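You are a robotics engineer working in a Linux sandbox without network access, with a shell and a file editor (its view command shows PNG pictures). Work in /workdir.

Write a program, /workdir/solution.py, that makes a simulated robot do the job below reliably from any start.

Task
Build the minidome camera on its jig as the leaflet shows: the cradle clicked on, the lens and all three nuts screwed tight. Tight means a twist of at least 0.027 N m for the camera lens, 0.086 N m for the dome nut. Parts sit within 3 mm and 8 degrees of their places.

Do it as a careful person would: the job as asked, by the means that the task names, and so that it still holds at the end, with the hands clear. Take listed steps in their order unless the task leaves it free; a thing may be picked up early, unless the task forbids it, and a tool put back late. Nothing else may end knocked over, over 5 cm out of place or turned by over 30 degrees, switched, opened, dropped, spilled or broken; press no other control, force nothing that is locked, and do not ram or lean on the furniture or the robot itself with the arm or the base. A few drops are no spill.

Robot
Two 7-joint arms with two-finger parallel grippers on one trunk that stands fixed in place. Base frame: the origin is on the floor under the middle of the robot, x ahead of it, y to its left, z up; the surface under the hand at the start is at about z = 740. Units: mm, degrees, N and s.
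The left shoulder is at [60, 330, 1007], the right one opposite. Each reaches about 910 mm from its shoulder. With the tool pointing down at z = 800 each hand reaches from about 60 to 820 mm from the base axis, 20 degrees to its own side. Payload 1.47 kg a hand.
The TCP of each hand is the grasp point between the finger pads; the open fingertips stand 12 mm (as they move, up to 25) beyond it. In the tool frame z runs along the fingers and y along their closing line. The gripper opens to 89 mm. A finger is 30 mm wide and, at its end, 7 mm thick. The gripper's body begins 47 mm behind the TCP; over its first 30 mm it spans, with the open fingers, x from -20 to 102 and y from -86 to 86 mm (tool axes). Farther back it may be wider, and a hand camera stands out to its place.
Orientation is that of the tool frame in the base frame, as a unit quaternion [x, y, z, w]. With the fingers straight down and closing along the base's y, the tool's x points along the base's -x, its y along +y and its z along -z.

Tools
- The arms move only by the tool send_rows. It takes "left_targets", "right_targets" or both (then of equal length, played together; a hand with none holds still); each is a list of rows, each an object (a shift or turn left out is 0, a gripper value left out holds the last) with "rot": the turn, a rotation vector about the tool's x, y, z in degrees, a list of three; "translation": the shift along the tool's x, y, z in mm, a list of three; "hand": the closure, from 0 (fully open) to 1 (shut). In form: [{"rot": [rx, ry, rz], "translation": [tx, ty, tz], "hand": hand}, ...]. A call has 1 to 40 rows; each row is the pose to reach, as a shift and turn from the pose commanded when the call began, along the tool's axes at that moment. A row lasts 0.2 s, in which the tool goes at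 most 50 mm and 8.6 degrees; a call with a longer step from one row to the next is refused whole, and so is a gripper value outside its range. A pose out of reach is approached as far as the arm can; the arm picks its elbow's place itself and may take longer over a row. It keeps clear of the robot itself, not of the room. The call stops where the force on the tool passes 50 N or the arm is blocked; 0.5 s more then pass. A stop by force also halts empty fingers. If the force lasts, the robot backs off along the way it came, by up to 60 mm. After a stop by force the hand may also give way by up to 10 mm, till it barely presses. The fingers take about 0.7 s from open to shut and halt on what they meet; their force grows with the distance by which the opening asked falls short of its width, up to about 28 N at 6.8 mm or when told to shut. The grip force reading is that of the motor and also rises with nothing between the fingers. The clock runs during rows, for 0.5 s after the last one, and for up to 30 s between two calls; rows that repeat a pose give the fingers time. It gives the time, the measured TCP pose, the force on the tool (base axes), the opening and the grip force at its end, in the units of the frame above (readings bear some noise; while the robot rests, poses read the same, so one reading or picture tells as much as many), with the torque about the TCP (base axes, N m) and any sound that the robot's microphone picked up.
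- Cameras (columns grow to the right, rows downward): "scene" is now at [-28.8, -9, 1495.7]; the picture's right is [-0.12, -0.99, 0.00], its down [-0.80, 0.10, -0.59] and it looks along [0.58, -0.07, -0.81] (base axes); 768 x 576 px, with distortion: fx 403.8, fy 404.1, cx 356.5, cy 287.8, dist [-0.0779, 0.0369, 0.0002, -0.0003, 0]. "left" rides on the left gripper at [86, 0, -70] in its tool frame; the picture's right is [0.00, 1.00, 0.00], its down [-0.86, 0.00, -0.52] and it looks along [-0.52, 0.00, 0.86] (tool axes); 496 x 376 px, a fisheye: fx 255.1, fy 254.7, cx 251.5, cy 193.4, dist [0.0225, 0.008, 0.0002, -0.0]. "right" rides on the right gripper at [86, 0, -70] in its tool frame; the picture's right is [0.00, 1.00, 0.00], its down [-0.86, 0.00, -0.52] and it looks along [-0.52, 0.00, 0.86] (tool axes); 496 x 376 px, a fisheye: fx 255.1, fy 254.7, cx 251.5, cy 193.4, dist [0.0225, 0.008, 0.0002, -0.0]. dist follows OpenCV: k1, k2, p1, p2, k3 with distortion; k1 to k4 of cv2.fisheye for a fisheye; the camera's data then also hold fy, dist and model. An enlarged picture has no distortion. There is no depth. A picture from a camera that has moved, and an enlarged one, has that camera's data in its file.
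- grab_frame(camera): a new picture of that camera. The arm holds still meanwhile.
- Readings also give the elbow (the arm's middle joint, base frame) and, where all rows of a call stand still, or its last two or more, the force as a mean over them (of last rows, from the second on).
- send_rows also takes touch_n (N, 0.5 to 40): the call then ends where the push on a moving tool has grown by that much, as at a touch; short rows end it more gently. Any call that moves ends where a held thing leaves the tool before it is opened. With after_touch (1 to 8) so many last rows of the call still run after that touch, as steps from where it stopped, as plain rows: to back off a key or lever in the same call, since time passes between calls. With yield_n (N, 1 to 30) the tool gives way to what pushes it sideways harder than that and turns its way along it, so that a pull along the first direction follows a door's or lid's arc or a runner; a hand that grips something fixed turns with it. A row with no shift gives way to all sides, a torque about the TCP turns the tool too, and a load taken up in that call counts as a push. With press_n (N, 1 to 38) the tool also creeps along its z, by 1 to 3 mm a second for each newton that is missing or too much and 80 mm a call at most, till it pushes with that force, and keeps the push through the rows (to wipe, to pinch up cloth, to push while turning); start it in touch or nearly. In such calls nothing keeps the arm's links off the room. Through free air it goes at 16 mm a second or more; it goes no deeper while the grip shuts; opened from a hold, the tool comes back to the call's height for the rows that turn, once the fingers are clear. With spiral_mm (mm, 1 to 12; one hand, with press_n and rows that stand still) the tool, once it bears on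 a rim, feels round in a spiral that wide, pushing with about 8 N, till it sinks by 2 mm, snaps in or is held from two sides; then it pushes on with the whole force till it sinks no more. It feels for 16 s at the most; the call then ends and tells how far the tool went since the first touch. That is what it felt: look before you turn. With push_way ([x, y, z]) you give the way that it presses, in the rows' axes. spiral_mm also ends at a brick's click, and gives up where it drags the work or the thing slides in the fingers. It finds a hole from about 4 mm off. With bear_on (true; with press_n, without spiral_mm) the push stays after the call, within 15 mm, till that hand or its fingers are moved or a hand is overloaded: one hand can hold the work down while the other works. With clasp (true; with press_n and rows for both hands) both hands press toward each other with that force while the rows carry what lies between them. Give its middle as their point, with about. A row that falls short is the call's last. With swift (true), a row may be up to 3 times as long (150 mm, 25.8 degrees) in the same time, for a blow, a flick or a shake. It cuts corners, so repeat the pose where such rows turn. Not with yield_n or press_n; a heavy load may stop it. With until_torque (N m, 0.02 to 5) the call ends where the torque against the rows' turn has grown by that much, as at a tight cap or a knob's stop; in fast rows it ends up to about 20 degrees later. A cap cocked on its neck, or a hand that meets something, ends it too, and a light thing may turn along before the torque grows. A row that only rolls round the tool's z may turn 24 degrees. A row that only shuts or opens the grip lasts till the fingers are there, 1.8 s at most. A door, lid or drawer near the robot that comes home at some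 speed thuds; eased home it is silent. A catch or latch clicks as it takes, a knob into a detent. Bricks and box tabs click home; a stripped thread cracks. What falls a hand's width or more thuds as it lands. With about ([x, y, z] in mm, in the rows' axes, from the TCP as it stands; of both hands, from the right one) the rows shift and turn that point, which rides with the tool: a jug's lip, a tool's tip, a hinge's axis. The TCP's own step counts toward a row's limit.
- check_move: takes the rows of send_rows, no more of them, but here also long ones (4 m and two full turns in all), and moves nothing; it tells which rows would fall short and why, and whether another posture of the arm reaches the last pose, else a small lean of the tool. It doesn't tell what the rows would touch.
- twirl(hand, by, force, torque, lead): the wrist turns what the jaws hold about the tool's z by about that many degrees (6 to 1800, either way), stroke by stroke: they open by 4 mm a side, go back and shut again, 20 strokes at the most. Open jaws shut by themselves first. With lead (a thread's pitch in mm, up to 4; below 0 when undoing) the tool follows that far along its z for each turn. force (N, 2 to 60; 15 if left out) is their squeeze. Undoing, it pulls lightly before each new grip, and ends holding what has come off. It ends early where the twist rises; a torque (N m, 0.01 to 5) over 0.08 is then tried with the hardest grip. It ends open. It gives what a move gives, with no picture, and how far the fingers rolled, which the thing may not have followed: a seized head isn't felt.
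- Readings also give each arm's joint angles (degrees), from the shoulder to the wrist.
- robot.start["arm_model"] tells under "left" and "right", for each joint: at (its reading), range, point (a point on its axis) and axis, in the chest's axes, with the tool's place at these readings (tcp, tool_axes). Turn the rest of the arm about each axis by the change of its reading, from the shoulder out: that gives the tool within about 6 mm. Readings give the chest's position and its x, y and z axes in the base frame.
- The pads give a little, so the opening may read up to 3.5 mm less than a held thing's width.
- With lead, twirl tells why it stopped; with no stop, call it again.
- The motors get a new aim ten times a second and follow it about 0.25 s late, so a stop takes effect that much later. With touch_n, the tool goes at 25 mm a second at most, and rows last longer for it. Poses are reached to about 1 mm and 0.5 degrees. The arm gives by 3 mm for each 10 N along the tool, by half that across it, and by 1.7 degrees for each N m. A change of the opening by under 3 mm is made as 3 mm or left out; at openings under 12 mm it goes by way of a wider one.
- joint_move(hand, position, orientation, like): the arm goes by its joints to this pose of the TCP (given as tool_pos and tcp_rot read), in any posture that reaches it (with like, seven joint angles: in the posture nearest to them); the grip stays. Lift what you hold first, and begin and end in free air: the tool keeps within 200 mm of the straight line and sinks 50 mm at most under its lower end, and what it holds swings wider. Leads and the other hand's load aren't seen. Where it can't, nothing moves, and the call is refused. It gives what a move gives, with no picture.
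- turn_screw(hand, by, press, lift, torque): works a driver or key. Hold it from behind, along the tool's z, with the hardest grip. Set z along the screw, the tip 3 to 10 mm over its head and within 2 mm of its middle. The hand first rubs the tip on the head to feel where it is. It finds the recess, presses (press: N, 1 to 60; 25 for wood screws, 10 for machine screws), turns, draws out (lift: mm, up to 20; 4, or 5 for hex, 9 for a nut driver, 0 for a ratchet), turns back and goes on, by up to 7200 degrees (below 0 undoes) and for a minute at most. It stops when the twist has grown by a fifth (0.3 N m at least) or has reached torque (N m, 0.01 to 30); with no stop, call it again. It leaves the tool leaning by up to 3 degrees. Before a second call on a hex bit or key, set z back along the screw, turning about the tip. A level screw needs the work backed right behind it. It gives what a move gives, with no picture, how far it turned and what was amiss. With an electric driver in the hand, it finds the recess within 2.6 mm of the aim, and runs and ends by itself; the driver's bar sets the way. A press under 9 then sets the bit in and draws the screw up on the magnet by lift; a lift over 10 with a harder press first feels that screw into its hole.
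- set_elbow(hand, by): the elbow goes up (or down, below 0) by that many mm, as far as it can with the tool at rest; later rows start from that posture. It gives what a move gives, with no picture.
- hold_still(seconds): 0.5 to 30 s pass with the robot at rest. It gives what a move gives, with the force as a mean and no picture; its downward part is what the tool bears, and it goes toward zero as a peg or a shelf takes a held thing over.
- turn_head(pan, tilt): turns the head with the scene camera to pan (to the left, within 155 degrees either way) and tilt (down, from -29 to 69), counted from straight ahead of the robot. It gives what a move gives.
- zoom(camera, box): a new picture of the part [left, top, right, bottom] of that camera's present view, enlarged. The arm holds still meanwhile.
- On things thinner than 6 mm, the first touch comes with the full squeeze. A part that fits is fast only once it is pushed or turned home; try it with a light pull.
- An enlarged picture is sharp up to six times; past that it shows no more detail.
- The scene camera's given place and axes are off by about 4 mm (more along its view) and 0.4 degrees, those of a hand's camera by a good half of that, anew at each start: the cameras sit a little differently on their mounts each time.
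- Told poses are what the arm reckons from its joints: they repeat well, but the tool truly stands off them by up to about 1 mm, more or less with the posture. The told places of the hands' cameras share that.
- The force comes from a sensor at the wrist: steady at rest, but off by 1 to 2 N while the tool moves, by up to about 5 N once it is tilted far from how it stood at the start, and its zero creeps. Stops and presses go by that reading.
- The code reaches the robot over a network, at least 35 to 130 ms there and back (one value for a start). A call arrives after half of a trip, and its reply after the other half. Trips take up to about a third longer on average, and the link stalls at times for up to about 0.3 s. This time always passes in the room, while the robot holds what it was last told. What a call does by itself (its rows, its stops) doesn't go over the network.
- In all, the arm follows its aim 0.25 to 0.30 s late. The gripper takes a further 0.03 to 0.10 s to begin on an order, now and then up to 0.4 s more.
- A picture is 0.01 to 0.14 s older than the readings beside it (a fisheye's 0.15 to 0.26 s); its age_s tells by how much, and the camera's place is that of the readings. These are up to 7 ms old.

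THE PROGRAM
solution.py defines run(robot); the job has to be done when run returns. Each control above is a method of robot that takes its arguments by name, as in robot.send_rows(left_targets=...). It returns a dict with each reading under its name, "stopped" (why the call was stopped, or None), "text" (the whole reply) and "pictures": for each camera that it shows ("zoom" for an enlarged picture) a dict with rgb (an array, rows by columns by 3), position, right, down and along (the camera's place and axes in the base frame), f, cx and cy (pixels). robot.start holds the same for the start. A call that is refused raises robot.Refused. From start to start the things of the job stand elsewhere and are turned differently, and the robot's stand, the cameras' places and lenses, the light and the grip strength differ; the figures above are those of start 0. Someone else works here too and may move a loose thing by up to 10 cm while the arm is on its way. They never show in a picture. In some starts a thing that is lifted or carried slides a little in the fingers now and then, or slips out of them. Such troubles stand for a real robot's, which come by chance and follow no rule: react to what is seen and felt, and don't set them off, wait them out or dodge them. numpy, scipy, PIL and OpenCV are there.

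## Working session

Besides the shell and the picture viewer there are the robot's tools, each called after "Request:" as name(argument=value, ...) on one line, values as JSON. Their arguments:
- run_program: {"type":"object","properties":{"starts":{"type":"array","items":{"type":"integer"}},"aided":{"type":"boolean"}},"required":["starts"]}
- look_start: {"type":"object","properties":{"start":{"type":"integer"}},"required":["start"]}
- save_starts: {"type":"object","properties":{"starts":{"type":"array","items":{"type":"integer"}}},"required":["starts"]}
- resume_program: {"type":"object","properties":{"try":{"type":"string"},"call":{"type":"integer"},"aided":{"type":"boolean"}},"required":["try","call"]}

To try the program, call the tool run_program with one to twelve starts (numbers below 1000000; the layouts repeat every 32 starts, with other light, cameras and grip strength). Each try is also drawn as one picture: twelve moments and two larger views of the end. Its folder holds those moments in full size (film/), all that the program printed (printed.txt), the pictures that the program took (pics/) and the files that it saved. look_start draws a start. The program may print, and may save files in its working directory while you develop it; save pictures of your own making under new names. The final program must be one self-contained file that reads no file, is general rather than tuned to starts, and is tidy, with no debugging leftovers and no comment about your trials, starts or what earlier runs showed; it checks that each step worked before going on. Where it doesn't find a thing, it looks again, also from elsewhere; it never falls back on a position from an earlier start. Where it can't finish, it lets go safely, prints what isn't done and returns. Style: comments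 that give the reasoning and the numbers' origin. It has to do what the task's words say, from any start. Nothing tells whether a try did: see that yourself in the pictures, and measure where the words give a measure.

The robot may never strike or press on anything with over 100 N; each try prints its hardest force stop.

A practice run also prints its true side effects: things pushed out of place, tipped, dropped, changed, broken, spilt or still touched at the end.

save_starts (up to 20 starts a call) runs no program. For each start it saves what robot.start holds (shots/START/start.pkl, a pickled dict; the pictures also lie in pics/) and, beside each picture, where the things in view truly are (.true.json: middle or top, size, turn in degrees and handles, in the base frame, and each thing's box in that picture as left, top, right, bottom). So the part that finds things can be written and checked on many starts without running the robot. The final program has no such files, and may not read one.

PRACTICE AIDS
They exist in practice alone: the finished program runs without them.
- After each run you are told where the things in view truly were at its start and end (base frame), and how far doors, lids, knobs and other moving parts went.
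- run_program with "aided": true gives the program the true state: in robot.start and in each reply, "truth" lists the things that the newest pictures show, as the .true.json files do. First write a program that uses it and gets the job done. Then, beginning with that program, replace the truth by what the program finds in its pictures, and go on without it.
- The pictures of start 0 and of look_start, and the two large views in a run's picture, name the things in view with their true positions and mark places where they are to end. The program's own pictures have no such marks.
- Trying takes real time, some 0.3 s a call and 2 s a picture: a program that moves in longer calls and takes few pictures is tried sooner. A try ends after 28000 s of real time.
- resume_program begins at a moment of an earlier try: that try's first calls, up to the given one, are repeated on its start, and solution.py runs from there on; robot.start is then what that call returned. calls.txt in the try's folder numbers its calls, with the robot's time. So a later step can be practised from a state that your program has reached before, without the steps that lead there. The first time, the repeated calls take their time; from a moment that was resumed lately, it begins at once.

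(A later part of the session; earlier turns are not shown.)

```bash
cd /workdir; cat src/50_arm.py src/60_drive.py src/70_plan.py
```

```text
# ---------------------------------------------------------------- the arm as a model

# Balls that cover the links: (joint that carries it, x, y, z, radius), from the shoulder with all joints at zero.
# The forearm's housing stands out 120 mm to the right of the elbow; that is what would meet the side wall.
LINK_BALLS = np.array([(3, 20, 0, 250, 58), (3, 52, 5, 293, 58), (4, 52, -65, 293, 58), (4, 20, -72, 345, 52),
                       (4, -15, -68, 390, 50), (4, -25, -20, 420, 50), (5, -25, 0, 480, 48), (5, -25, -25, 540, 44),
                       (5, -25, -45, 590, 42), (5, -25, -40, 635, 44), (6, -25, 10, 635, 50), (6, -95, 0, 630, 50),
                       (6, -101, 0, 680, 48)], float)
# The same for the gripper, in the tool frame: body, hand camera and its stalk, and the box on the far side.
HAND_BALLS = np.array([(0, 0, -150, 48), (0, 15, -110, 38), (0, -15, -110, 38), (0, 26, -72, 28), (0, 0, -72, 28),
                       (0, -26, -72, 28), (88, 0, -76, 22), (58, 0, -98, 14), (-40, 0, -84, 22), (-40, 0, -104, 22)])
JOINT_MARGIN = 6.0      # degrees kept from a joint's end; beyond it the robot would swing the elbow on its own
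TURN_WEIGHT = 200.0     # mm that one radian of the tool counts for when a pose is solved


def tip_depth(opening):
    """How far the fingertips stand beyond the TCP: they ride on 52 mm links, farthest out at 20 mm opening."""
    return 25.3 - 52.0 + np.sqrt(52.0 ** 2 - (opening / 2 - 10.0) ** 2)


def finger_balls(opening):
    """Balls over the pads, their carriers and the knuckles, in the tool frame."""
    half, tip = opening / 2, tip_depth(opening)
    one = [(x, half + 3.5, tip - 4.5, 4.5) for x in (-11, -4, 4, 11)]
    one += [(x, half + 4.5, tip - back, 7.5) for x in (-8, 8) for back in (15, 29)]
    one += [(0, half + 14, tip - 46, 15), (0, half + 28, tip - 68, 15)]
    return np.vstack([one, np.array(one) * [1, -1, 1, 1]])


class Chain:
    """Forward and inverse kinematics from the robot's own arm model."""

    def __init__(self, model, chest):
        self.at = np.array(model['at'], float)
        self.low, self.high = np.array(model['range'], float).T
        self.points = carry(chest, model['point'])
        axes = np.array(model['axis']) @ chest[:3, :3].T
        self.axes = axes / np.linalg.norm(axes, axis=1, keepdims=True)
        self.cross = np.cross(np.eye(3)[None], self.axes[:, None])
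        self.cross_twice = self.cross @ self.cross
        self.tool = np.eye(4)
        self.tool[:3, :3] = Rotation.from_matrix(np.array(model['tool_axes']).T).as_matrix()
        self.tool[:3, 3] = model['tcp']
        self.tool = chest @ self.tool
        self.shoulder = self.points[0]
        self.carrier = LINK_BALLS[:, 0].astype(int) - 1
        stretched = self.frames(np.zeros(7))
        self.balls = np.array([np.r_[carry(inverse(stretched[k]), self.shoulder + ball[1:4]), 1]
                               for k, ball in zip(self.carrier, LINK_BALLS)])
        # The two arms count their rolls in opposite senses.
        self.senses = np.sign(np.einsum('kij,kj->ki', stretched[:, :3, :3], self.axes).sum(axis=1))

    def frames(self, joints):
        angle = np.radians(joints - self.at)[:, None, None]
        frames = np.tile(np.eye(4), (7, 1, 1))
        frames[:, :3, :3] += np.sin(angle) * self.cross + (1 - np.cos(angle)) * self.cross_twice
        frames[:, :3, 3] = self.points - np.einsum('kij,kj->ki', frames[:, :3, :3], self.points)
        for k in range(1, 7):
            frames[k] = frames[k - 1] @ frames[k]
        return frames

    def pose(self, joints):
        return self.frames(joints)[-1] @ self.tool

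    def _linearise(self, joints, target):
        frames = self.frames(joints)
        tool = frames[-1] @ self.tool
        axes = np.einsum('kij,kj->ki', frames[:, :3, :3], self.axes)
        arms = tool[:3, 3] - np.einsum('kij,kj->ki', frames[:, :3, :3], self.points) - frames[:, :3, 3]
        swept = axes[:, [1, 2, 0]] * arms[:, [2, 0, 1]] - axes[:, [2, 0, 1]] * arms[:, [1, 2, 0]]
        twist = cv2.Rodrigues(target[:3, :3] @ tool[:3, :3].T)[0][:, 0]
        return np.vstack([swept.T, TURN_WEIGHT * axes.T]), np.r_[target[:3, 3] - tool[:3, 3], TURN_WEIGHT * twist]

    def solve(self, joints, target, rounds=12):
        """The nearest posture at the target, by the least joint motion as the robot does it; None if out of reach."""
        joints = np.array(joints, float)
        for _ in range(rounds):
            slopes, miss = self._linearise(joints, target)
            if norm(miss) < 0.5:
                return joints
            step = np.degrees(slopes.T @ np.linalg.solve(slopes @ slopes.T + 25 * np.eye(6), miss))
            joints += step * min(1.0, 25 / np.abs(step).max())
        return None

    def sound(self, joints):
        """Off the joints' ends, and with the elbow bent enough to move every way (it is straight at 24 degrees)."""
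        return (joints is not None and joints[3] > 38
                and np.all((joints > self.low + JOINT_MARGIN) & (joints < self.high - JOINT_MARGIN)))

    def may_reach(self, target):
        """A quick test: the wrist lies 247 mm behind the TCP and 76 mm aside, 644 mm from the shoulder at most."""
        out = carry(target, [0, 0, -247]) - self.shoulder
        along = out @ target[:3, 2]
        return np.hypot(np.sqrt(max(out @ out - along ** 2, 0)) - 76, along) < 644

    def roll(self, target):
        """About where the last joint stands at the target, with the elbow up."""
        out = target[:2, 3] - self.shoulder[:2]
        return wrapped(np.degrees(np.arctan2(out[1], out[0])) - yaw_of(target @ turn(y=180)) - 180)

    def postures(self, target):
        """Elbow-up postures at the target, with the elbow swung in steps to both sides."""
        out = target[:3, 3] - self.shoulder
        bearing = np.degrees(np.arctan2(out[1], out[0]))
        seed = self.senses * [bearing, 15, 0, 110, 0, 55, 0]
        plain = self.pose(seed)
        seed[6] = self.senses[6] * rotvec(inverse(plain) @ target)[2]
        middle = self.solve(seed, target, 40)
        if middle is None:
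            return []
        found = [middle]
        for side in (1, -1):
            joints, way = middle, side * self.senses * [1, 0, -1, 0, 0, 0, 0]
            for _ in range(8):
                free = np.linalg.svd(self._linearise(joints, target)[0])[2][-1]
                way = free * np.sign(free @ way)
                joints = self.solve(joints + 20 * way, target)
                if joints is None:
                    break
                found.append(joints)
        found = [np.r_[joints[:6], wrapped(joints[6])] for joints in found]
        return [joints for joints in found if self.sound(joints) and abs(joints[2]) < 100]

    def link_balls(self, joints):
        return np.c_[np.einsum('kij,kj->ki', self.frames(joints)[self.carrier], self.balls)[:, :3], LINK_BALLS[:, 4]]


# ---------------------------------------------------------------- driving an arm

FULLY_OPEN = 88.8
# The hand camera as it is meant to sit: at (86, 0, -70), pitched by 31.2 degrees toward the fingers.
CAMERA_MOUNT = shift(86, 0, -70) @ turn(y=-31.17) @ turn(z=90)
DOWN = turn(y=180)


class Trouble(Exception):
    """Something went wrong that a new look and a new try may mend."""


def between(start, end, mm=45.0, degrees=8.0):
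    """Poses along the straight way; by default a little under the 50 mm and 8.6 degrees that a row may take."""
    step = gap(start, end)
    count = int(max(norm(step[:3]) / mm, norm(step[3:]) / degrees)) + 1
    return [nudged(start, step * k / count) for k in range(1, count + 1)]


class Arm:
    """One arm with its gripper and camera, and its latest readings."""

    def __init__(self, robot, side):
        self.robot, self.side = robot, side
        chest = shift(*robot.start['chest position'])
        chest[:3, :3] = np.array(robot.start['chest axes']).T
        self.chain = Chain(robot.start['arm_model'][side], chest)
        self.lens = View(robot.start['pictures'][side])
        self.mount = CAMERA_MOUNT
        self.level = 0.0       # how much higher the tool truly is than the arm reckons
        self.note(robot.start)

    def note(self, reply):
        self.tool = raised(shift(*reply[self.side + '_tool_pos']), self.level)
        self.tool[:3, :3] = Rotation.from_quat(reply[self.side + '_tcp_rot']).as_matrix()
        self.joints = np.array(reply[self.side + '_joint angles'])
        self.force = np.array(reply[self.side + '_force'])
        self.torque = np.array(reply[self.side + '_ft_torque'])
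        self.opening = reply[self.side + '_width']
        self.heard = reply.get('heard') or ''
        return reply['stopped']

    def follow(self, poses, opening=None, rest=0, **options):
        """Plays poses as rows, then rests for some rows more. Returns why it was stopped, if it was.

        Rows are reckoned from the measured pose, so a steady gap between aim and arm drops out.
        """
        poses = [*poses, *[poses[-1]] * rest]
        grip = {} if opening is None else {'hand': float(np.clip(1 - opening / FULLY_OPEN, 0, 1))}
        while poses:
            rows = []
            for pose in poses[:40]:
                step = inverse(self.tool) @ pose
                if norm(rotvec(step)) > 170:      # near a half turn a rotation vector flips over
                    break
                rows.append({'translation': step[:3, 3].tolist(), 'rot': rotvec(step).tolist(), **grip})
            poses = poses[len(rows):]
            stopped = self.note(self.robot.send_rows(**{self.side + '_targets': rows}, **options))
            if stopped:
                return stopped
        return None

    def go(self, pose, opening=None, rest=1, mm=45.0, **options):
        return self.follow(between(self.tool, pose, mm), opening, rest, **options)

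    def jump(self, joints):
        pose = self.chain.pose(joints)
        return self.note(self.robot.joint_move(
            hand=self.side, position=pose[:3, 3].tolist(), like=joints.tolist(),
            orientation=Rotation.from_matrix(pose[:3, :3]).as_quat().tolist()))

    def look(self, point, radius):
        """An enlarged picture of a ball. The camera's told place is rounded, so it is reckoned from the tool."""
        window = self.lens.window(point, radius, self.tool @ self.mount)
        view = View(self.robot.zoom(camera=self.side, box=window)['pictures']['zoom'])
        self.tool[:3, :3] = view.pose[:3, :3] @ self.mount[:3, :3].T
        view.pose = self.tool @ self.mount
        return view

    def calibrate(self):
        """Finds where the camera truly sits (some mm off its place) from how it sees the open fingers."""
        view = self.look(carry(self.tool, [0, 0, -3]), 62)
        view.pose, view.silhouettes, view.grain = np.eye(4), True, 3 * view.grain
        tool = inverse(CAMERA_MOUNT)
        tool, support = locate(view, fingers(FULLY_OPEN), [shift(z=z) @ tool for z in np.arange(-12, 13, 1.5)], 11,
                               [2, 2, 2, 0, 0, 1], moved(knuckles(FULLY_OPEN), tool), keep=6)
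        if support > 0.6:
            self.mount = inverse(tool)
        return support > 0.6

    def hand_solids(self):
        return moved(fingers(self.opening) + knuckles(self.opening), self.tool)


# ---------------------------------------------------------------- keeping clear

LINK_MARGIN, HAND_MARGIN, FINGER_MARGIN = 15.0, 8.0, 2.0       # mm; the link balls are true to about 5 mm


class Space:
    """What a moving arm has to keep clear of: the side wall, the bench top, fixtures and shapes.

    Fixtures come as (height, map of the distance to their footprint).
    """

    def __init__(self, wall, solids, fixtures=()):
        self.wall, self.fixtures = wall, fixtures
        self.back = np.array([solid.back for solid in solids])
        self.rounding = np.array([0.0 if solid.square else solid.profile[:, 0].max() for solid in solids])
        self.low, self.high = np.array([solid.low for solid in solids]), np.array([solid.high for solid in solids])

    def room(self, balls, table=True):
        """The free distance round each ball."""
        local = np.einsum('nij,mj->mni', self.back[:, :3, :3], balls[:, :3]) + self.back[:, :3, 3]
        beside = np.maximum(np.abs(local[..., :2]) - self.high[:, :2] + self.rounding[:, None], 0)
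        beside = np.maximum(np.hypot(beside[..., 0], beside[..., 1]) - self.rounding, 0)
        beyond = np.maximum(np.maximum(self.low[:, 2] - local[..., 2], local[..., 2] - self.high[:, 2]), 0)
        free = [np.hypot(beside, beyond).min(axis=1), balls[:, 1] - self.wall]
        if table:
            free.append(balls[:, 2] - TABLE)
        cells = balls[:, :2] - MAP_CORNER
        mapped = np.clip(cells, 0, np.array(MAP_SIZE) - 1).astype(int)
        for height, distance in self.fixtures:
            beside = distance[mapped[:, 0], mapped[:, 1]] + np.maximum(-cells[:, 0], 0)
            free.append(np.hypot(beside, np.maximum(balls[:, 2] - TABLE - height, 0)))
        return np.min(free, axis=0) - balls[:, 3]

    def body_slack(self, chain, joints):
        """How much nearer the links and the gripper's body could come to anything."""
        links, hand = chain.link_balls(joints), placed(HAND_BALLS, chain.pose(joints))
        room = self.room(np.vstack([links, hand]))
        return min(room[:len(links)].min() - LINK_MARGIN, room[len(links):].min() - HAND_MARGIN)

    def finger_slack(self, tool, opening):
        return self.room(placed(finger_balls(opening), tool), table=False).min() - FINGER_MARGIN

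    def slack(self, chain, joints, opening):
        """The same for the whole arm in free travel, where the fingers too keep well away."""
        fingertips = self.room(placed(finger_balls(opening), chain.pose(joints))).min() - LINK_MARGIN
        return min(self.body_slack(chain, joints), fingertips)

    def rehearse(self, chain, joints, poses):
        """Follows tool poses as rows would. Returns the last joints and the least slack, or None if it can't be."""
        least = np.inf
        for pose in poses:
            joints = chain.solve(joints, pose)
            if not chain.sound(joints):
                return None
            least = min(least, self.body_slack(chain, joints))
            if least < 0:
                return None
        return joints, least

    def route(self, chain, start, end, opening):
        """Postures to pass on a joint move from start to end: none if the straight way is free, else one.

        An arm that is already too near something may stay that near, but not come nearer.
        """
        floor = min(0.0, self.slack(chain, start, opening), self.slack(chain, end, opening)) - 0.3

        def free(first, second):
            count = int(np.abs((second - first) / [3, 3, 3, 3, 6, 6, 10]).max()) + 3
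            return all(self.slack(chain, first + (second - first) * share, opening) > floor
                       for share in np.r_[0.02, np.arange(1, count) / count])

        if free(start, end):
            return [end]
        chance = np.random.default_rng(0)
        for scatter in np.linspace(8, 35, 300):
            via = start + (end - start) * chance.uniform(0.1, 0.9) + scatter * chance.normal(size=7) * VIA_SCATTER
            if chain.sound(via) and self.slack(chain, via, opening) > 8 and free(start, via) and free(via, end):
                return [via, end]
        return None


VIA_SCATTER = np.array([1, 1, 1, 0.7, 0.2, 0.5, 0])      # it is the shoulder and the elbow that dodge


def placed(balls, pose):
    return np.c_[carry(pose, balls[:, :3]), balls[:, 3]]


# ---------------------------------------------------------------- ways to take and carry a part

SPARE = 7.0          # mm that each open finger stands off the part
BACK_OFF = 100.0     # from this far back along the fingers the camera has its first look


def gape(kind):
    return min(kind.width + 2 * SPARE, FULLY_OPEN)


def grasp(kind, way, across=0.0, tilt=0.0):
    """The tool's pose in the part's frame. A tilt is about the closing line, so the pads stay flat on the part.

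    The pad's lower corner has a radius of 4.3 mm and lies 11.7 mm off the middle; the more the hand tilts,
    the more that corner does the holding.
    """
    corner = 11.7 * np.clip(tilt / 25, -1, 1)
    height = kind.tip + 4.3 + (11.7 - abs(corner)) * abs(np.sin(np.radians(tilt)))
    return (shift(kind.aside, 0, height) @ turn(z=way) @ DOWN @ turn(y=tilt)
            @ shift(corner, across, 4.3 - tip_depth(kind.width)))


def carrying(space, kind, start, end):
    """Poses of a part from start to end: straight up, across as low as is safe, and straight down."""
    ring = [(*polar(kind.radius - 6, angle), 6, 6) for angle in range(0, 360, 30)]
    balls = np.array([(0, 0, 6, 6), *ring])
    for height in TABLE + np.array([35, 55, 75, 95, 115]):
        height = max(height, start[2, 3] + 20, end[2, 3])
        up, over = raised(start, height - start[2, 3]), raised(end, height - end[2, 3])
        across = between(up, over, mm=40)
        if all(space.room(placed(balls, pose)).min() > 10 for pose in between(up, over, mm=10)):
            break
    return [*between(start, up, mm=25), *across, *between(over, end, mm=25)]


class Plan:
    """One arm takes a part with a grasp and brings it to a goal, starting in a posture at the first look."""

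    def __init__(self, arm, hold, goal, hover, joints):
        self.arm, self.hold, self.goal, self.hover, self.joints = arm, hold, goal, hover, joints

    def slack(self, space, thing, joints):
        """The least slack of the arm from this posture on, or None if the plan can't be carried out."""
        at_part = thing.pose @ self.hold
        if space.finger_slack(at_part, gape(thing.kind)) < 0:
            return None
        way = [*carrying(space, thing.kind, thing.pose, raised(self.goal, self.hover)), self.goal]
        outcome = space.rehearse(self.arm.chain, joints, [*between(self.arm.chain.pose(joints), at_part),
                                                          *[pose @ self.hold for pose in way]])
        return outcome and outcome[1]


def best_plan(arm, space, thing, goals, hover, tilt=0.0, suits=lambda tool: True):
    """Tries grasps, the roomiest first, with the goals that need the least turning. Returns a Plan or None."""
    kind, chain = thing.kind, arm.chain
    holds = []
    for way, across in itertools.product(kind.ways or range(0, 360, 15), kind.across):
        hold = grasp(kind, way, across, tilt)
        tool = thing.pose @ hold
        slack = space.finger_slack(tool, gape(kind))
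        if slack >= 0 and chain.may_reach(tool):
            holds.append((abs(chain.roll(tool)) / 60 - min(slack, 8), len(holds), hold))
    for _, _, hold in sorted(holds):
        near = [goal for goal in goals if suits(goal @ hold) and chain.may_reach(goal @ hold)]
        near.sort(key=lambda goal: abs(chain.roll(goal @ hold) - chain.roll(thing.pose @ hold))
                  + abs(chain.roll(goal @ hold)) + norm(goal[:3, 3] - thing.pose[:3, 3]))
        look = thing.pose @ hold @ shift(z=-BACK_OFF)
        postures = [joints for joints in (chain.postures(look) if near else [])
                    if space.slack(chain, joints, FULLY_OPEN) >= 0]
        postures.sort(key=lambda joints: abs(joints[2]) / 3 - min(space.body_slack(chain, joints), 25))
        for goal in near[:3]:
            for joints in postures[:4]:
                plan = Plan(arm, hold, goal, hover, joints)
                if plan.slack(space, thing, joints) is not None:
                    return plan
    return None
```

```bash
cd /workdir; cat src/80_job.py; cat dev/tap.py dev/build.py dev/ed.py dev/ov.py dev/lib.py
```

```text
# ---------------------------------------------------------------- the job

ORDER = (BASE, SEAL, BOARD, CRADLE, BLOCK, LENS, INFRARED, HOOD, COVER, NUT, NUT, NUT)
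SITS_ON = {SEAL: BASE, BOARD: BASE, CRADLE: BOARD, BLOCK: CRADLE, LENS: BLOCK, INFRARED: BLOCK, HOOD: LENS,
           COVER: BASE, NUT: BASE}
PARKED = {'right': shift(350, -305, 1180), 'left': shift(350, 330, 1180)}      # high, out of the head's view
UPRIGHT = [3, 3, 3, 0, 0, 3]
FREE = [3, 3, 3, 5, 5, 5]       # spread for fitting a thing that may lie askew
HOVER = 14.0                    # mm between a held part and what takes it, for the camera to see both


class Thing:
    def __init__(self, kind, pose):
        self.kind, self.pose = kind, pose

    def solids(self):
        return moved(self.kind.solids, self.pose)

    def middle(self):
        return carry(self.pose, [0, 0, self.kind.height / 2])


class Job:
    def __init__(self, robot):
        self.robot = robot
        self.right, self.left = self.arms = Arm(robot, 'right'), Arm(robot, 'left')
        self.jig, self.wall, self.fixtures = None, None, []
        self.loose, self.built = [], []
        self.scene_correction = np.eye(4)
        self.parked = set()

    # ------------------------------------------------------------ getting about

    def space(self, without=None):
        if not self.fixtures:
            # Until the bench has been looked over, keep 14 cm above it and short of whatever stands at its back.
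            return Space(self.wall, [box(2000, 3000, 0, TABLE + 140), box(400, 3000, 0, 1100, shift(1020))])
        things = [thing for thing in self.loose + self.built if thing is not without]
        solids = [solid for thing in things for solid in moved(thing.kind.bulk, thing.pose)]
        return Space(self.wall, solids + moved(JIG, self.jig), self.fixtures)

    def travel(self, arm, joints):
        self.parked.discard(arm)
        route = self.space().route(arm.chain, arm.joints, joints, arm.opening)
        if route is None:
            raise Trouble(f'no free way for the {arm.side} arm')
        for posture in route:
            stopped = arm.jump(posture)
            if stopped:
                raise Trouble(stopped)

    def park(self, *arms):
        for arm in arms:
            if arm not in self.parked:
                self.travel(arm, arm.chain.postures(PARKED[arm.side] @ turn(z=-90) @ DOWN)[0])
                self.parked.add(arm)

    def visit(self, arm, joints):
        self.park(*[other for other in self.arms if other is not arm])
        self.travel(arm, joints)

    # ------------------------------------------------------------ finding things

    def overview(self):
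        """Enlarged pictures of the whole bench from the head."""
        self.park(self.left, self.right)
        self.robot.turn_head(pan=-8, tilt=50)
        whole = View(self.robot.grab_frame(camera='scene')['pictures']['scene'])
        windows = [whole.window(np.array([x, y, TABLE]), radius)
                   for x, radius in ((430, 185), (760, 200)) for y in (-480, -170, 140, 400)]
        views = [View(self.robot.zoom(camera='scene', box=window)['pictures']['zoom']) for window in windows]
        for view in views:
            view.pose = self.scene_correction @ view.pose
        return views

    def prepare(self):
        # The wall is not seen yet. It can be no nearer than the right arm reaches now, or when it hangs plain.
        links = self.right.chain.link_balls(self.right.joints)
        self.wall = min((links[:, 1] - links[:, 3]).min() - 1, self.right.chain.shoulder[1] - 150)
        views = self.overview()
        survey = Survey(views)
        seen, support = survey.jig()
        self.wall = survey.wall(seen)
        # The head's camera is off by up to 2 cm on the bench; the hand's camera tells by how much.
        for arm in (self.left, self.right):
            over = shift(seen[0, 3] - 110, seen[1, 3] + 30, TABLE + 200) @ turn(z=-30 if arm is self.right else 30) @ DOWN
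            self.visit(arm, arm.chain.postures(over)[0])
            arm.go(arm.tool)
            arm.calibrate()
            jig, support = locate(arm.look(seen[:3, 3], 125), JIG, [seen], 30, UPRIGHT, arm.hand_solids(), keep=5)
            arm.level = TABLE + JIG_HEIGHT - jig[2, 3]
            arm.tool, self.jig = raised(arm.tool, arm.level), raised(jig, arm.level)
        self.scene_correction = self.jig @ inverse(seen)
        for view in views:
            view.pose = self.scene_correction @ view.pose
        survey = Survey(views)
        self.wall = survey.wall(self.jig)
        known = survey.cover(JIG, self.jig)
        tall = wider_than(survey.clutter(known), 120, 8)
        self.loose = [Thing(kind, pose) for kind, pose in survey.parts(ORDER, tall)]
        for thing in self.loose:
            known |= survey.cover(thing.kind.bulk, thing.pose)
        # One picture gives no heights. Cables and stands are low, cartons and devices are a hand high,
        # and anything as wide as the leaflet rises to its height a little behind its foot.
        low = survey.clutter(known)
        bulky = wider_than(low, 50, 14) & ~known
        behind = ndimage.distance_transform_edt(tall) > 45
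        self.fixtures = [(height, ndimage.distance_transform_edt(~mask))
                         for height, mask in ((13, low), (90, bulky), (270, behind)) if mask.any()]

    def blockers(self, arm, place, without=None):
        near = [thing for thing in self.loose + self.built
                if thing is not without and norm(thing.pose[:2, 3] - place[:2]) < 120]
        return arm.hand_solids() + [solid for thing in near for solid in thing.solids()]

    def examine(self, arm, thing, distance):
        """Puts a loose thing's pose right from the hand's camera, if it lies within distance of where it was."""
        kind = thing.kind
        view = arm.look(thing.middle(), kind.radius + distance + 8)
        blockers = self.blockers(arm, thing.middle(), thing)
        turns = (-6, -3, 0, 3, 6) if kind.period else (0,)
        pose, support = locate(view, kind.solids, [thing.pose @ turn(z=yaw) for yaw in turns], distance, LEVEL, blockers)
        if support < 0.65:
            # It may rest on the jig, or lean on its edge.
            leans = [(0, 0), *[polar(lean, angle) for lean in (8, 17) for angle in range(0, 360, 45)]]
            poses = [nudged(upright([*thing.pose[:2, 3], TABLE + rest], yaw_of(thing.pose)), [0, 0, 0, *lean, 0])
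                     for rest in (0, 7, 14) for lean in leans]
            askew = locate(view, kind.solids, poses, distance + 8, FREE, blockers, keep=8)
            if askew[1] > support + 0.1:
                pose, support = askew
        if support < 0.45:
            raise Trouble(f'the {kind.name} is not where it was')
        thing.pose = pose

    # ------------------------------------------------------------ taking and carrying

    def seat_of(self, kind):
        """The pose that a part of this kind has when it is home."""
        if kind is BASE:
            return self.jig @ NEST
        under = next(thing for thing in self.built if thing.kind is SITS_ON[kind]).pose
        seat = upright([*under[:2, 3], self.jig[2, 3] + kind.seat], yaw_of(under))
        if kind is NUT:
            return seat @ radial(STUD_CIRCLE, THIRDS[sum(thing.kind is NUT for thing in self.built)])
        return seat

    def plan_to_seat(self, thing):
        kind = thing.kind
        seat = self.seat_of(kind)
        goals = [seat @ turn(z=yaw) for yaw in range(0, 360, kind.period or 15)]
        # The fingers pass between the studs with the sealing ring, and stay beside the dome with a nut.
        every = {SEAL: 60, NUT: 180}.get(kind)

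        def suits(tool):
            return every is None or abs(wrapped(yaw_of(inverse(seat) @ tool @ DOWN), every)) < 8

        if not kind.period:
            thing.pose = thing.pose @ turn(z=yaw_of(seat) - yaw_of(thing.pose))
        space = self.space(thing)
        for tilt in (0, 8, -8, 16, -16, 24, -24, 32, -32) if kind is SEAL else (0,):
            for arm in self.arms:
                plan = best_plan(arm, space, thing, goals, kind.guide + HOVER, tilt, suits)
                if plan:
                    return plan
        return None

    def plan_to_bench(self, thing):
        """A plan that puts the part on a free spot from where the right hand can take it straight down."""
        space, kind = self.space(thing), thing.kind
        spots = np.array([(x, y, TABLE + 6, 0) for x in range(380, 660, 20) for y in range(-300, 280, 20)], float)
        room = np.minimum(space.room(spots, table=False) - kind.radius, 50)
        reach = np.linalg.norm(spots[:, :2] - self.right.chain.shoulder[:2], axis=1)
        spots = spots[(reach < 640) & (room > min(45, room.max() - 5)) & (spots[:, 1] > self.wall + 200)]
        goals = [upright([x, y, TABLE], yaw_of(thing.pose) + yaw) for x, y in spots[:, :2] for yaw in (0, 60, -60)]
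        arms = sorted(self.arms, key=lambda arm: norm(arm.chain.shoulder - thing.pose[:3, 3]))
        for tilt in (0, 10, -10, 20, -20, 30, 40, 50):
            for arm in arms:
                plan = best_plan(arm, space, thing, goals, 10.0, tilt)
                if plan:
                    return plan
        raise Trouble(f'no way to take the {kind.name}')

    def take(self, thing, plan):
        """Looks twice on the way down, grips, and returns the part's pose in the tool frame."""
        arm, kind = plan.arm, thing.kind
        self.visit(arm, plan.joints)
        arm.go(arm.tool, gape(kind), rest=0)
        self.examine(arm, thing, 16)
        if plan.slack(self.space(thing), thing, arm.joints) is None:
            raise Trouble(f'the {kind.name} needs another grasp')
        arm.go(thing.pose @ plan.hold @ shift(z=-(kind.height - kind.tip + 8)), rest=2)
        self.examine(arm, thing, 5)
        at_part = thing.pose @ plan.hold
        arm.go(at_part @ shift(z=-(kind.height - kind.tip + 3)), rest=0)
        if arm.go(at_part, mm=4, touch_n=6):
            raise Trouble(f'the fingers met something at the {kind.name}')
        arm.follow([arm.tool], opening=max(kind.width - 8, 0))
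        if not -4.5 < arm.opening - kind.width < 1.5:
            raise Trouble(f'the fingers closed to {arm.opening:.1f} mm on the {kind.name}')
        return inverse(arm.tool) @ thing.pose

    def bring(self, thing, plan, held):
        arm = plan.arm
        way = carrying(self.space(thing), thing.kind, thing.pose, raised(plan.goal, plan.hover))
        stopped = arm.follow([pose @ inverse(held) for pose in way], rest=2)
        thing.pose = arm.tool @ held
        if stopped:
            raise Trouble(stopped)

    def let_go(self, arm, thing):
        arm.follow([arm.tool], opening=gape(thing.kind))
        arm.go(arm.tool @ shift(z=-(thing.kind.height - thing.kind.tip + 15)), mm=15, rest=2)

    def ferry(self, thing):
        plan = self.plan_to_bench(thing)
        arm = plan.arm
        held = self.take(thing, plan)
        self.bring(thing, plan, held)
        arm.go(raised(plan.goal, -3) @ inverse(held), mm=2, touch_n=3)
        thing.pose = upright([*(arm.tool @ held)[:2, 3], TABLE], yaw_of(arm.tool @ held))
        self.let_go(arm, thing)
        arm.go(raised(arm.tool, 60), rest=0)

    # ------------------------------------------------------------ putting parts together

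    def align(self, arm, thing, held, goal):
        """Sees the held part and what takes it in one picture. Returns both poses anew."""
        kind = thing.kind
        view = arm.look(goal[:3, 3] + [0, 0, kind.guide + HOVER / 2 + kind.height / 3], kind.radius + 24)
        held, support = locate(view.within(arm.tool), kind.solids, [held], 4, [1, 1, 0, 0, 0, 2 * bool(kind.period)],
                               fingers(arm.opening) + knuckles(arm.opening))
        thing.pose = arm.tool @ held
        before = self.seat_of(kind)
        if kind is BASE:
            self.jig, _ = fit(view, JIG, self.jig, LEVEL, self.blockers(arm, goal[:3, 3]))
        else:
            under = next(one for one in self.built if one.kind is SITS_ON[kind])
            under.pose, _ = locate(view, under.kind.solids, [under.pose], 3,
                                   [1, 1, 0, 0, 0, 1 * (bool(under.kind.period) and kind is not NUT)],
                                   self.blockers(arm, goal[:3, 3], under))
        return held, self.seat_of(kind) @ inverse(before) @ goal

    def insert(self, thing, plan, held):
        arm, kind = plan.arm, thing.kind
        held, goal = self.align(arm, thing, held, plan.goal)
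        arm.go(raised(goal, kind.guide + 3) @ inverse(held), mm=6)
        drop = {BOARD: 2.0, BASE: 1.0, SEAL: 2.0}.get(kind, -1.0)
        arm.go(raised(goal, drop) @ inverse(held), mm=1.5, touch_n=4)
        return goal, held

    def click(self, arm, cradle):
        """Presses the cradle's rim with the fingertips; in the grip it would slide before it snaps, at about 22 N."""
        opening = 21.3      # puts the middle of each fingertip on the rim
        on_rim = arm.tool.copy()
        on_rim[:3, 3] = cradle.pose[:3, 3] + [0, 0, CRADLE.height + tip_depth(opening)]
        arm.go(raised(on_rim, 6), opening, rest=3)
        arm.go(raised(on_rim, -2), mm=2, touch_n=3)
        for force in (26, 35):
            arm.follow([arm.tool], rest=9, press_n=force, yield_n=2)
            snapped = 'snap' in arm.heard
            if snapped:
                break
        for force in (14, 2):
            arm.follow([arm.tool], rest=6, press_n=force, yield_n=1)
        arm.go(raised(arm.tool, 12), FULLY_OPEN / 2, rest=2)
        return snapped

    def mount(self, kind):
        thing = next(thing for thing in self.loose if thing.kind is kind)
        plan = self.plan_to_seat(thing)
        if plan is None:
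            self.ferry(thing)
            plan = self.plan_to_seat(thing)
        held = self.take(thing, plan)
        self.bring(thing, plan, held)
        goal, held = self.insert(thing, plan, held)
        self.let_go(plan.arm, thing)
        self.loose.remove(thing)
        self.built.append(thing)
        view = plan.arm.look(goal[:3, 3] + [0, 0, kind.height / 2], kind.radius + 15)
        thing.pose, _ = locate(view, kind.solids, [goal], 3, [1, 1, 0, 0, 0, 2 * bool(kind.period)],
                               self.blockers(plan.arm, goal[:3, 3], thing))
        if kind is CRADLE:
            self.click(plan.arm, thing)
        plan.arm.go(raised(plan.arm.tool, max(TABLE + 125 - plan.arm.tool[2, 3], 0)), rest=0)


def run(robot):
    job = Job(robot)
    job.prepare()
    for kind in ORDER:
        job.mount(kind)
# ---- development taps (not part of the final program)
import pickle, time, traceback, os
np.set_printoptions(precision=2, suppress=True, linewidth=200)
class Tap:
    def __init__(self, robot, first=0):
        self.real, self.start, self.Refused, self.n, self.last = robot, robot.start, robot.Refused, first, None
    def __getattr__(self, name):
        def call(**k):
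            o = getattr(self.real, name)(**k); self.n += 1
            if name in ('zoom', 'grab_frame'):
                self.truth = o.get('truth'); return o
            h = k.get('hand') or ('left' if 'left_targets' in k else 'right')
            rows = k.get(h + '_targets'); extra = {a: b for a, b in k.items() if not a.endswith('targets') and a not in ('hand', 'position', 'orientation', 'like')}
            what = '%d rows%s' % (len(rows), ' hand %.2f' % rows[-1]['hand'] if 'hand' in rows[-1] else '') if rows else name
            dq = ' dq %.0f' % np.abs(np.array(o[h + '_joint angles']) - k['like']).max() if 'like' in k else ''
            print('  %3d %5.0fs %s %s %s%s -> %s F%s Tz%.3f w%.1f/%.0f %s' % (self.n, o['t'], h[0], what, extra or '', dq, o[h + '_tool_pos'], o[h + '_force'], o[h + '_ft_torque'][2], o[h + '_width'], o[h + '_finger_force'], (o['stopped'] or '').replace('the force on the tool changed by as much as was asked; the commanded pose now lies on the row\'s line, as far along as the tool got', 'TOUCH')[:150]), *['%s=%s' % (a, b) for a, b in o.items() if a.replace(h + '_', '') not in KNOWN and not a.startswith(('left_', 'right_', 'left j', 'right j', 'stopped'))])
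            if name == 'twirl' or 'spiral_mm' in k or VERBOSE: print('      ', ' | '.join(l for l in o['text'].split('\n') if l.split(':')[0].replace('left_', '').replace('right_', '') not in KNOWN and 'joints allow' not in l)[:500])
            self.last = o
            return o
        return call
VERBOSE = False
KNOWN = 'stopped,text,t,tool_pos,tcp_rot,force,ft_torque,width,finger_force,joint angles,elbow,chest position,chest axes,head pan, tilt,pictures,truth'.split(',') + ['head pan, tilt']
NAMES = {id(k.solids): k.name.split()[-1] if k is not INFRARED else 'ir' for k in ORDER}; NAMES[id(JIG)] = 'jig'
SHOTS, TAP = {}, []
_locate, _fit, _depth = locate, fit, [0]
def _record(view, solids, before, pose, support, blockers):
    if view.size[0] != 496 or _depth[0]: return
    name = NAMES.get(id(solids), 'other'); n = TAP[0].n
    spread = [3, 3, 3, 0, 0, 0]; free = _fit(view, solids, pose, spread, blockers, (3, 2, 1.5))
    print('      fit %d %s %s yaw %.1f lean %.1f sup %.2f | moved %s | z free %s %.2f' % (n, name, pose[:3, 3], yaw_of(pose), lean_of(pose), support, gap(before, pose)[[0, 1, 2, 5]], gap(pose, free[0])[:3], free[1]))
    im = SHOTS.setdefault(n, np.ascontiguousarray((255 * (view.rgb[::-1, ::-1, ::-1] / 255.) ** .7).astype(np.uint8)))
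    t = Trace(view, solids, pose, blockers, 7); t.match(pose, 1.5)
    for p, w, o in zip(t.pixels, t.weight, t.offset):
        cv2.circle(im, tuple(np.round((495 - p) * 16).astype(int)), 16, (0, 255, 0) if w > 0 and abs(o) < 1.2 else (0, 0, 255), -1, cv2.LINE_AA, 4)
    cv2.putText(im, str(n), (4, 24), 0, .8, (255, 0, 255), 2); cv2.imwrite('o%03d.jpg' % n, im)
    if KEEP: pickle.dump(dict(rgb=view.rgb, pose=view.pose, focus=view.focus, centre=view.centre, name=name, at=pose, before=before, blockers=[(s.profile, s.at, s.core, s.square) for s in blockers]), open('v%03d_%s.pkl' % (n, name), 'wb'))
KEEP = False
def locate(view, solids, poses, distance, spread, blockers=(), keep=3):
    _depth[0] += 1; out = _locate(view, solids, poses, distance, spread, blockers, keep); _depth[0] -= 1
    _record(view, solids, poses[len(poses) // 2], *out, blockers); return out
def fit(view, solids, pose, spread, blockers=(), *a, **k):
    out = _fit(view, solids, pose, spread, blockers, *a, **k); _record(view, solids, pose, *out, blockers); return out
KINDS = {k.name: k for k in ORDER}
def save_state(job, name):
    th = lambda l: [(t.kind.name, t.pose) for t in l]
    pickle.dump(dict(n=TAP[0].n, jig=job.jig, wall=job.wall, fixtures=[(h, m.astype(np.float16)) for h, m in job.fixtures], loose=th(job.loose), built=th(job.built), corr=job.scene_correction, parked=[a.side for a in job.parked], mounts=[(a.mount, a.level) for a in job.arms], start={k: v for k, v in TAP[0].start.items() if k != 'truth'}), open('state_%s.pkl' % name, 'wb')) if name.startswith('0') else pickle.dump(dict(n=TAP[0].n, jig=job.jig, loose=th(job.loose), built=th(job.built), parked=[a.side for a in job.parked]), open('state_%s.pkl' % name, 'wb'))
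def load_state(robot, folder, name):
    import glob
    d = pickle.load(open(glob.glob('/workdir/runs/%s/state_0*.pkl' % folder.split('+')[0])[0], 'rb')); d.update(pickle.load(open('/workdir/runs/%s/state_%s.pkl' % (folder.split('+')[-1], name), 'rb')))
    tap = Tap(robot, d['n']); now = robot.start; tap.start = d['start']; TAP[:] = [tap]; job = Job(tap)
    job.jig, job.wall, job.fixtures, job.scene_correction = d['jig'], d['wall'], [(h, m.astype(float)) for h, m in d['fixtures']], d['corr']
    job.loose, job.built = [[Thing(KINDS[n], p) for n, p in d[k]] for k in ('loose', 'built')]
    job.parked = {a for a in job.arms if a.side in d['parked']}
    o = now if 'right_tool_pos' in now else tap.hold_still(seconds=0.5)
    for a, m in zip(job.arms, d['mounts']): a.mount, a.level = m; a.note(o)
    return job
_mount = Job.mount
def mount(self, kind):
    name = '%d_%s' % (len(self.built), NAMES[id(kind.solids)]); save_state(self, name); print('==', name, 'after call', TAP[0].n, 'cpu %.0f' % time.process_time())
    return _mount(self, kind)
Job.mount = mount
_best_plan = best_plan
def best_plan(arm, space, thing, goals, hover, tilt=0.0, *a, **k):
    t0 = time.process_time(); p = _best_plan(arm, space, thing, goals, hover, tilt, *a, **k)
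    if p or time.process_time() - t0 > .5: print('   plan', arm.side, 'tilt', tilt, '%.1fs' % (time.process_time() - t0), *(('yaw', round(yaw_of(thing.pose @ p.hold @ DOWN)), '->', round(yaw_of(p.goal @ p.hold @ DOWN)), 'goal', p.goal[:3, 3], p.joints.round()) if p else ()))
    return p
_run = run
def run(robot):
    TAP.append(Tap(robot))
    try: _run(TAP[0])
    except Exception: print(traceback.format_exc()[-900:])
import sys, glob, os
os.chdir(os.path.dirname(os.path.abspath(__file__)) + '/..')
text = ''.join(open(f).read() for f in sorted(glob.glob('src/[0-9]*.py'))).rstrip('\n') + '\n'
for f in sys.argv[1:]: text += '\n\n' + open(f).read()
compile(text, 'solution.py', 'exec')
open('solution.py', 'w').write(text); print(text.count('\n'), 'lines')
def sub(path, a, b, n=1):
    path = '/workdir/' + path; s = open(path).read(); assert s.count(a) >= 1, (path, a); open(path, 'w').write(s.replace(a, b) if n == 0 else s.replace(a, b, n))
"""ov.py run cols n n n ... -> pics/a.png (overlays of those calls)"""
import sys, cv2, numpy as np, glob
run = glob.glob('/workdir/runs/%s*' % sys.argv[1])[0]; cols = int(sys.argv[2])
ims = [cv2.imread('%s/o%03d.jpg' % (run, int(n))) for n in sys.argv[3:]]
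ims = [i for i in ims if i is not None]
M = np.zeros((496 * ((len(ims) + cols - 1) // cols), 496 * cols, 3), np.uint8)
for k, im in enumerate(ims): M[k // cols * 496:k // cols * 496 + 496, k % cols * 496:k % cols * 496 + 496] = im
if cols > 3: M = cv2.resize(M, None, fx=3.1 / cols, fy=3.1 / cols, interpolation=cv2.INTER_AREA)
cv2.imwrite('/workdir/pics/a.png', M)
import glob, pickle, os, time, json
from scipy.optimize import least_squares
_here = os.path.dirname(os.path.abspath(__file__))
for _f in sorted(glob.glob(_here + '/../src/[0-9]*.py')): exec(compile(open(_f).read(), _f, 'exec'))
np.set_printoptions(precision=2, suppress=True, linewidth=170)
def draw(view, items, k=1):
    im = cv2.resize(view.rgb[:, :, ::-1], None, fx=k, fy=k, interpolation=cv2.INTER_CUBIC)
    for solids, pose, blockers in items:
        t = Trace(view, solids, pose, blockers)
        if not len(t.points): continue
        t.match(pose, 1.5)
        for p, w, o in zip(t.pixels, t.weight, t.offset):
            cv2.circle(im, tuple(np.round(((p + .5) * k - .5) * 16).astype(int)), 14, (0, 255, 0) if w > 0 and abs(o) < 1.2 else (0, 0, 255), -1, cv2.LINE_AA, 4)
    return im
def mosaic(ims, cols, out):
    H = max(i.shape[0] for i in ims); W = max(i.shape[1] for i in ims)
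    M = np.zeros((H * ((len(ims) + cols - 1) // cols), W * cols, 3), np.uint8)
    for k, im in enumerate(ims): M[k // cols * H:k // cols * H + im.shape[0], k % cols * W:k % cols * W + im.shape[1]] = im
    cv2.imwrite(out, M)
def load_view(path):
    d = pickle.load(open(path, 'rb'))
    v = View(dict(rgb=d['rgb'], right=d['pose'][:3, 0], down=d['pose'][:3, 1], along=d['pose'][:3, 2], position=d['pose'][:3, 3], f=d['focus'][0], fy=d['focus'][1], cx=d['centre'][0], cy=d['centre'][1]))
    return v, d, [Solid(*b) for b in d['blockers']]
SHAPES = {(k.name.split()[-1] if k is not INFRARED else 'ir'): k.solids for k in ORDER}; SHAPES['jig'] = JIG
```

```bash
cd /workdir; ls pics | head -50; ls runs/013_start14 | head -100; ls start0/pics; cat runs/014_start14/printed.txt | tail -30
```

```text
a.png
b.png
c.png
d_base1.png
d_base2.png
d_block1.png
d_block2.png
d_board1.png
d_board2.png
d_cover1.png
d_cover2.png
d_cradle1.png
d_cradle2.png
d_hood1.png
d_hood2.png
d_ir1.png
d_ir2.png
d_jig1.png
d_jig2.png
d_lens1.png
d_lens2.png
d_nut1.png
d_nut2.png
m0.png
m1.png
m2.png
m3.png
calls.txt
film
film.png
o015.jpg
o016.jpg
o020.jpg
o021.jpg
o024.jpg
o026.jpg
o031.jpg
o036.jpg
o041.jpg
o043.jpg
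o048.jpg
o053.jpg
o057.jpg
o059.jpg
o071.jpg
o073.jpg
o079.jpg
o084.jpg
o088.jpg
o090.jpg
o095.jpg
o100.jpg
o110.jpg
o112.jpg
o117.jpg
o122.jpg
o127.jpg
o129.jpg
o141.jpg
o143.jpg
o148.jpg
pics
printed.txt
solution.py
state_0_base.pkl
state_1_ring.pkl
state_2_board.pkl
state_3_cradle.pkl
state_4_block.pkl
state_5_lensin.pkl
v015_other.pkl
v016_jig.pkl
v020_other.pkl
v021_jig.pkl
v024_base.pkl
v026_base.pkl
v031_base.pkl
v031_jig.pkl
v036_base.pkl
v041_ring.pkl
v043_ring.pkl
v048_base.pkl
v048_ring.pkl
v053_ring.pkl
v057_board.pkl
v059_board.pkl
v071_board.pkl
v073_board.pkl
v079_base.pkl
v079_board.pkl
v084_board.pkl
v088_cradle.pkl
v090_cradle.pkl
v095_board.pkl
v095_cradle.pkl
v100_cradle.pkl
v110_block.pkl
v112_block.pkl
v117_block.pkl
v117_cradle.pkl
v122_block.pkl
v127_lens.pkl
v129_lens.pkl
v141_lens.pkl
v143_lens.pkl
v148_block.pkl
v148_lens.pkl
000_left.json
000_left.png
000_right.json
000_right.png
000_scene.json
000_scene.png
  152   266s r twirl {'by': 360, 'force': 15, 'lead': 0.5, 'torque': 0.05} -> [699.0, -86.7, 824.8] F[-0.3, 0.3, 0.2] Tz0.020 w24.8/0  fingers rolled=360.0 strokes=4
       left_mean force: [0.07, -0.08, -0.23] | right_mean force: [-0.15, 0.35, 0.17] | fingers rolled: 360.0 | strokes: 4
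  154   293s r twirl {'by': 360, 'force': 15, 'lead': 0.5, 'torque': 0.05} -> [697.9, -86.6, 825.0] F[-0.2, 0.4, 0.2] Tz0.000 w24.8/0  fingers rolled=360.0 strokes=4
       left_mean force: [0.13, -0.11, -0.24] | right_mean force: [-0.25, 0.31, 0.19] | fingers rolled: 360.0 | strokes: 4
  156   321s r twirl {'by': 360, 'force': 15, 'lead': 0.5, 'torque': 0.05} -> [696.4, -87.2, 825.7] F[-0.1, 0.5, 0.2] Tz0.010 w24.8/0  fingers rolled=360.0 strokes=4
       left_mean force: [0.15, -0.03, -0.16] | right_mean force: [-0.01, 0.44, 0.22] | fingers rolled: 360.0 | strokes: 4
  158   332s r twirl {'by': 360, 'force': 15, 'lead': 0.5, 'torque': 0.05} -> [696.7, -87.2, 825.6] F[-0.2, 0.4, -0.2] Tz0.010 w24.8/0 the twist at the wrist rose to the torque asked for fingers rolled=10.0 strokes=2
       left_mean force: [0.16, -0.02, -0.13] | right_mean force: [-0.31, 0.45, -0.21] | fingers rolled: 10.0 | strokes: 2
  160   344s r twirl {'by': 360, 'force': 15, 'lead': 0.5, 'torque': 0.05} -> [696.7, -87.4, 825.7] F[-0.2, 0.4, -0.1] Tz0.010 w24.8/0 the twist at the wrist rose to the torque asked for fingers rolled=1.0 strokes=2
       left_mean force: [0.21, 0.08, -0.18] | right_mean force: [-0.19, 0.43, -0.07] | fingers rolled: 1.0 | strokes: 2
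  162   356s r twirl {'by': 360, 'force': 15, 'lead': 0.5, 'torque': 0.05} -> [696.6, -87.6, 825.6] F[-0.4, 0.4, 0.1] Tz0.010 w24.8/0 the twist at the wrist rose to the torque asked for fingers rolled=1.0 strokes=2
       left_mean force: [0.26, 0.13, -0.16] | right_mean force: [-0.3, 0.51, 0.07] | fingers rolled: 1.0 | strokes: 2
```

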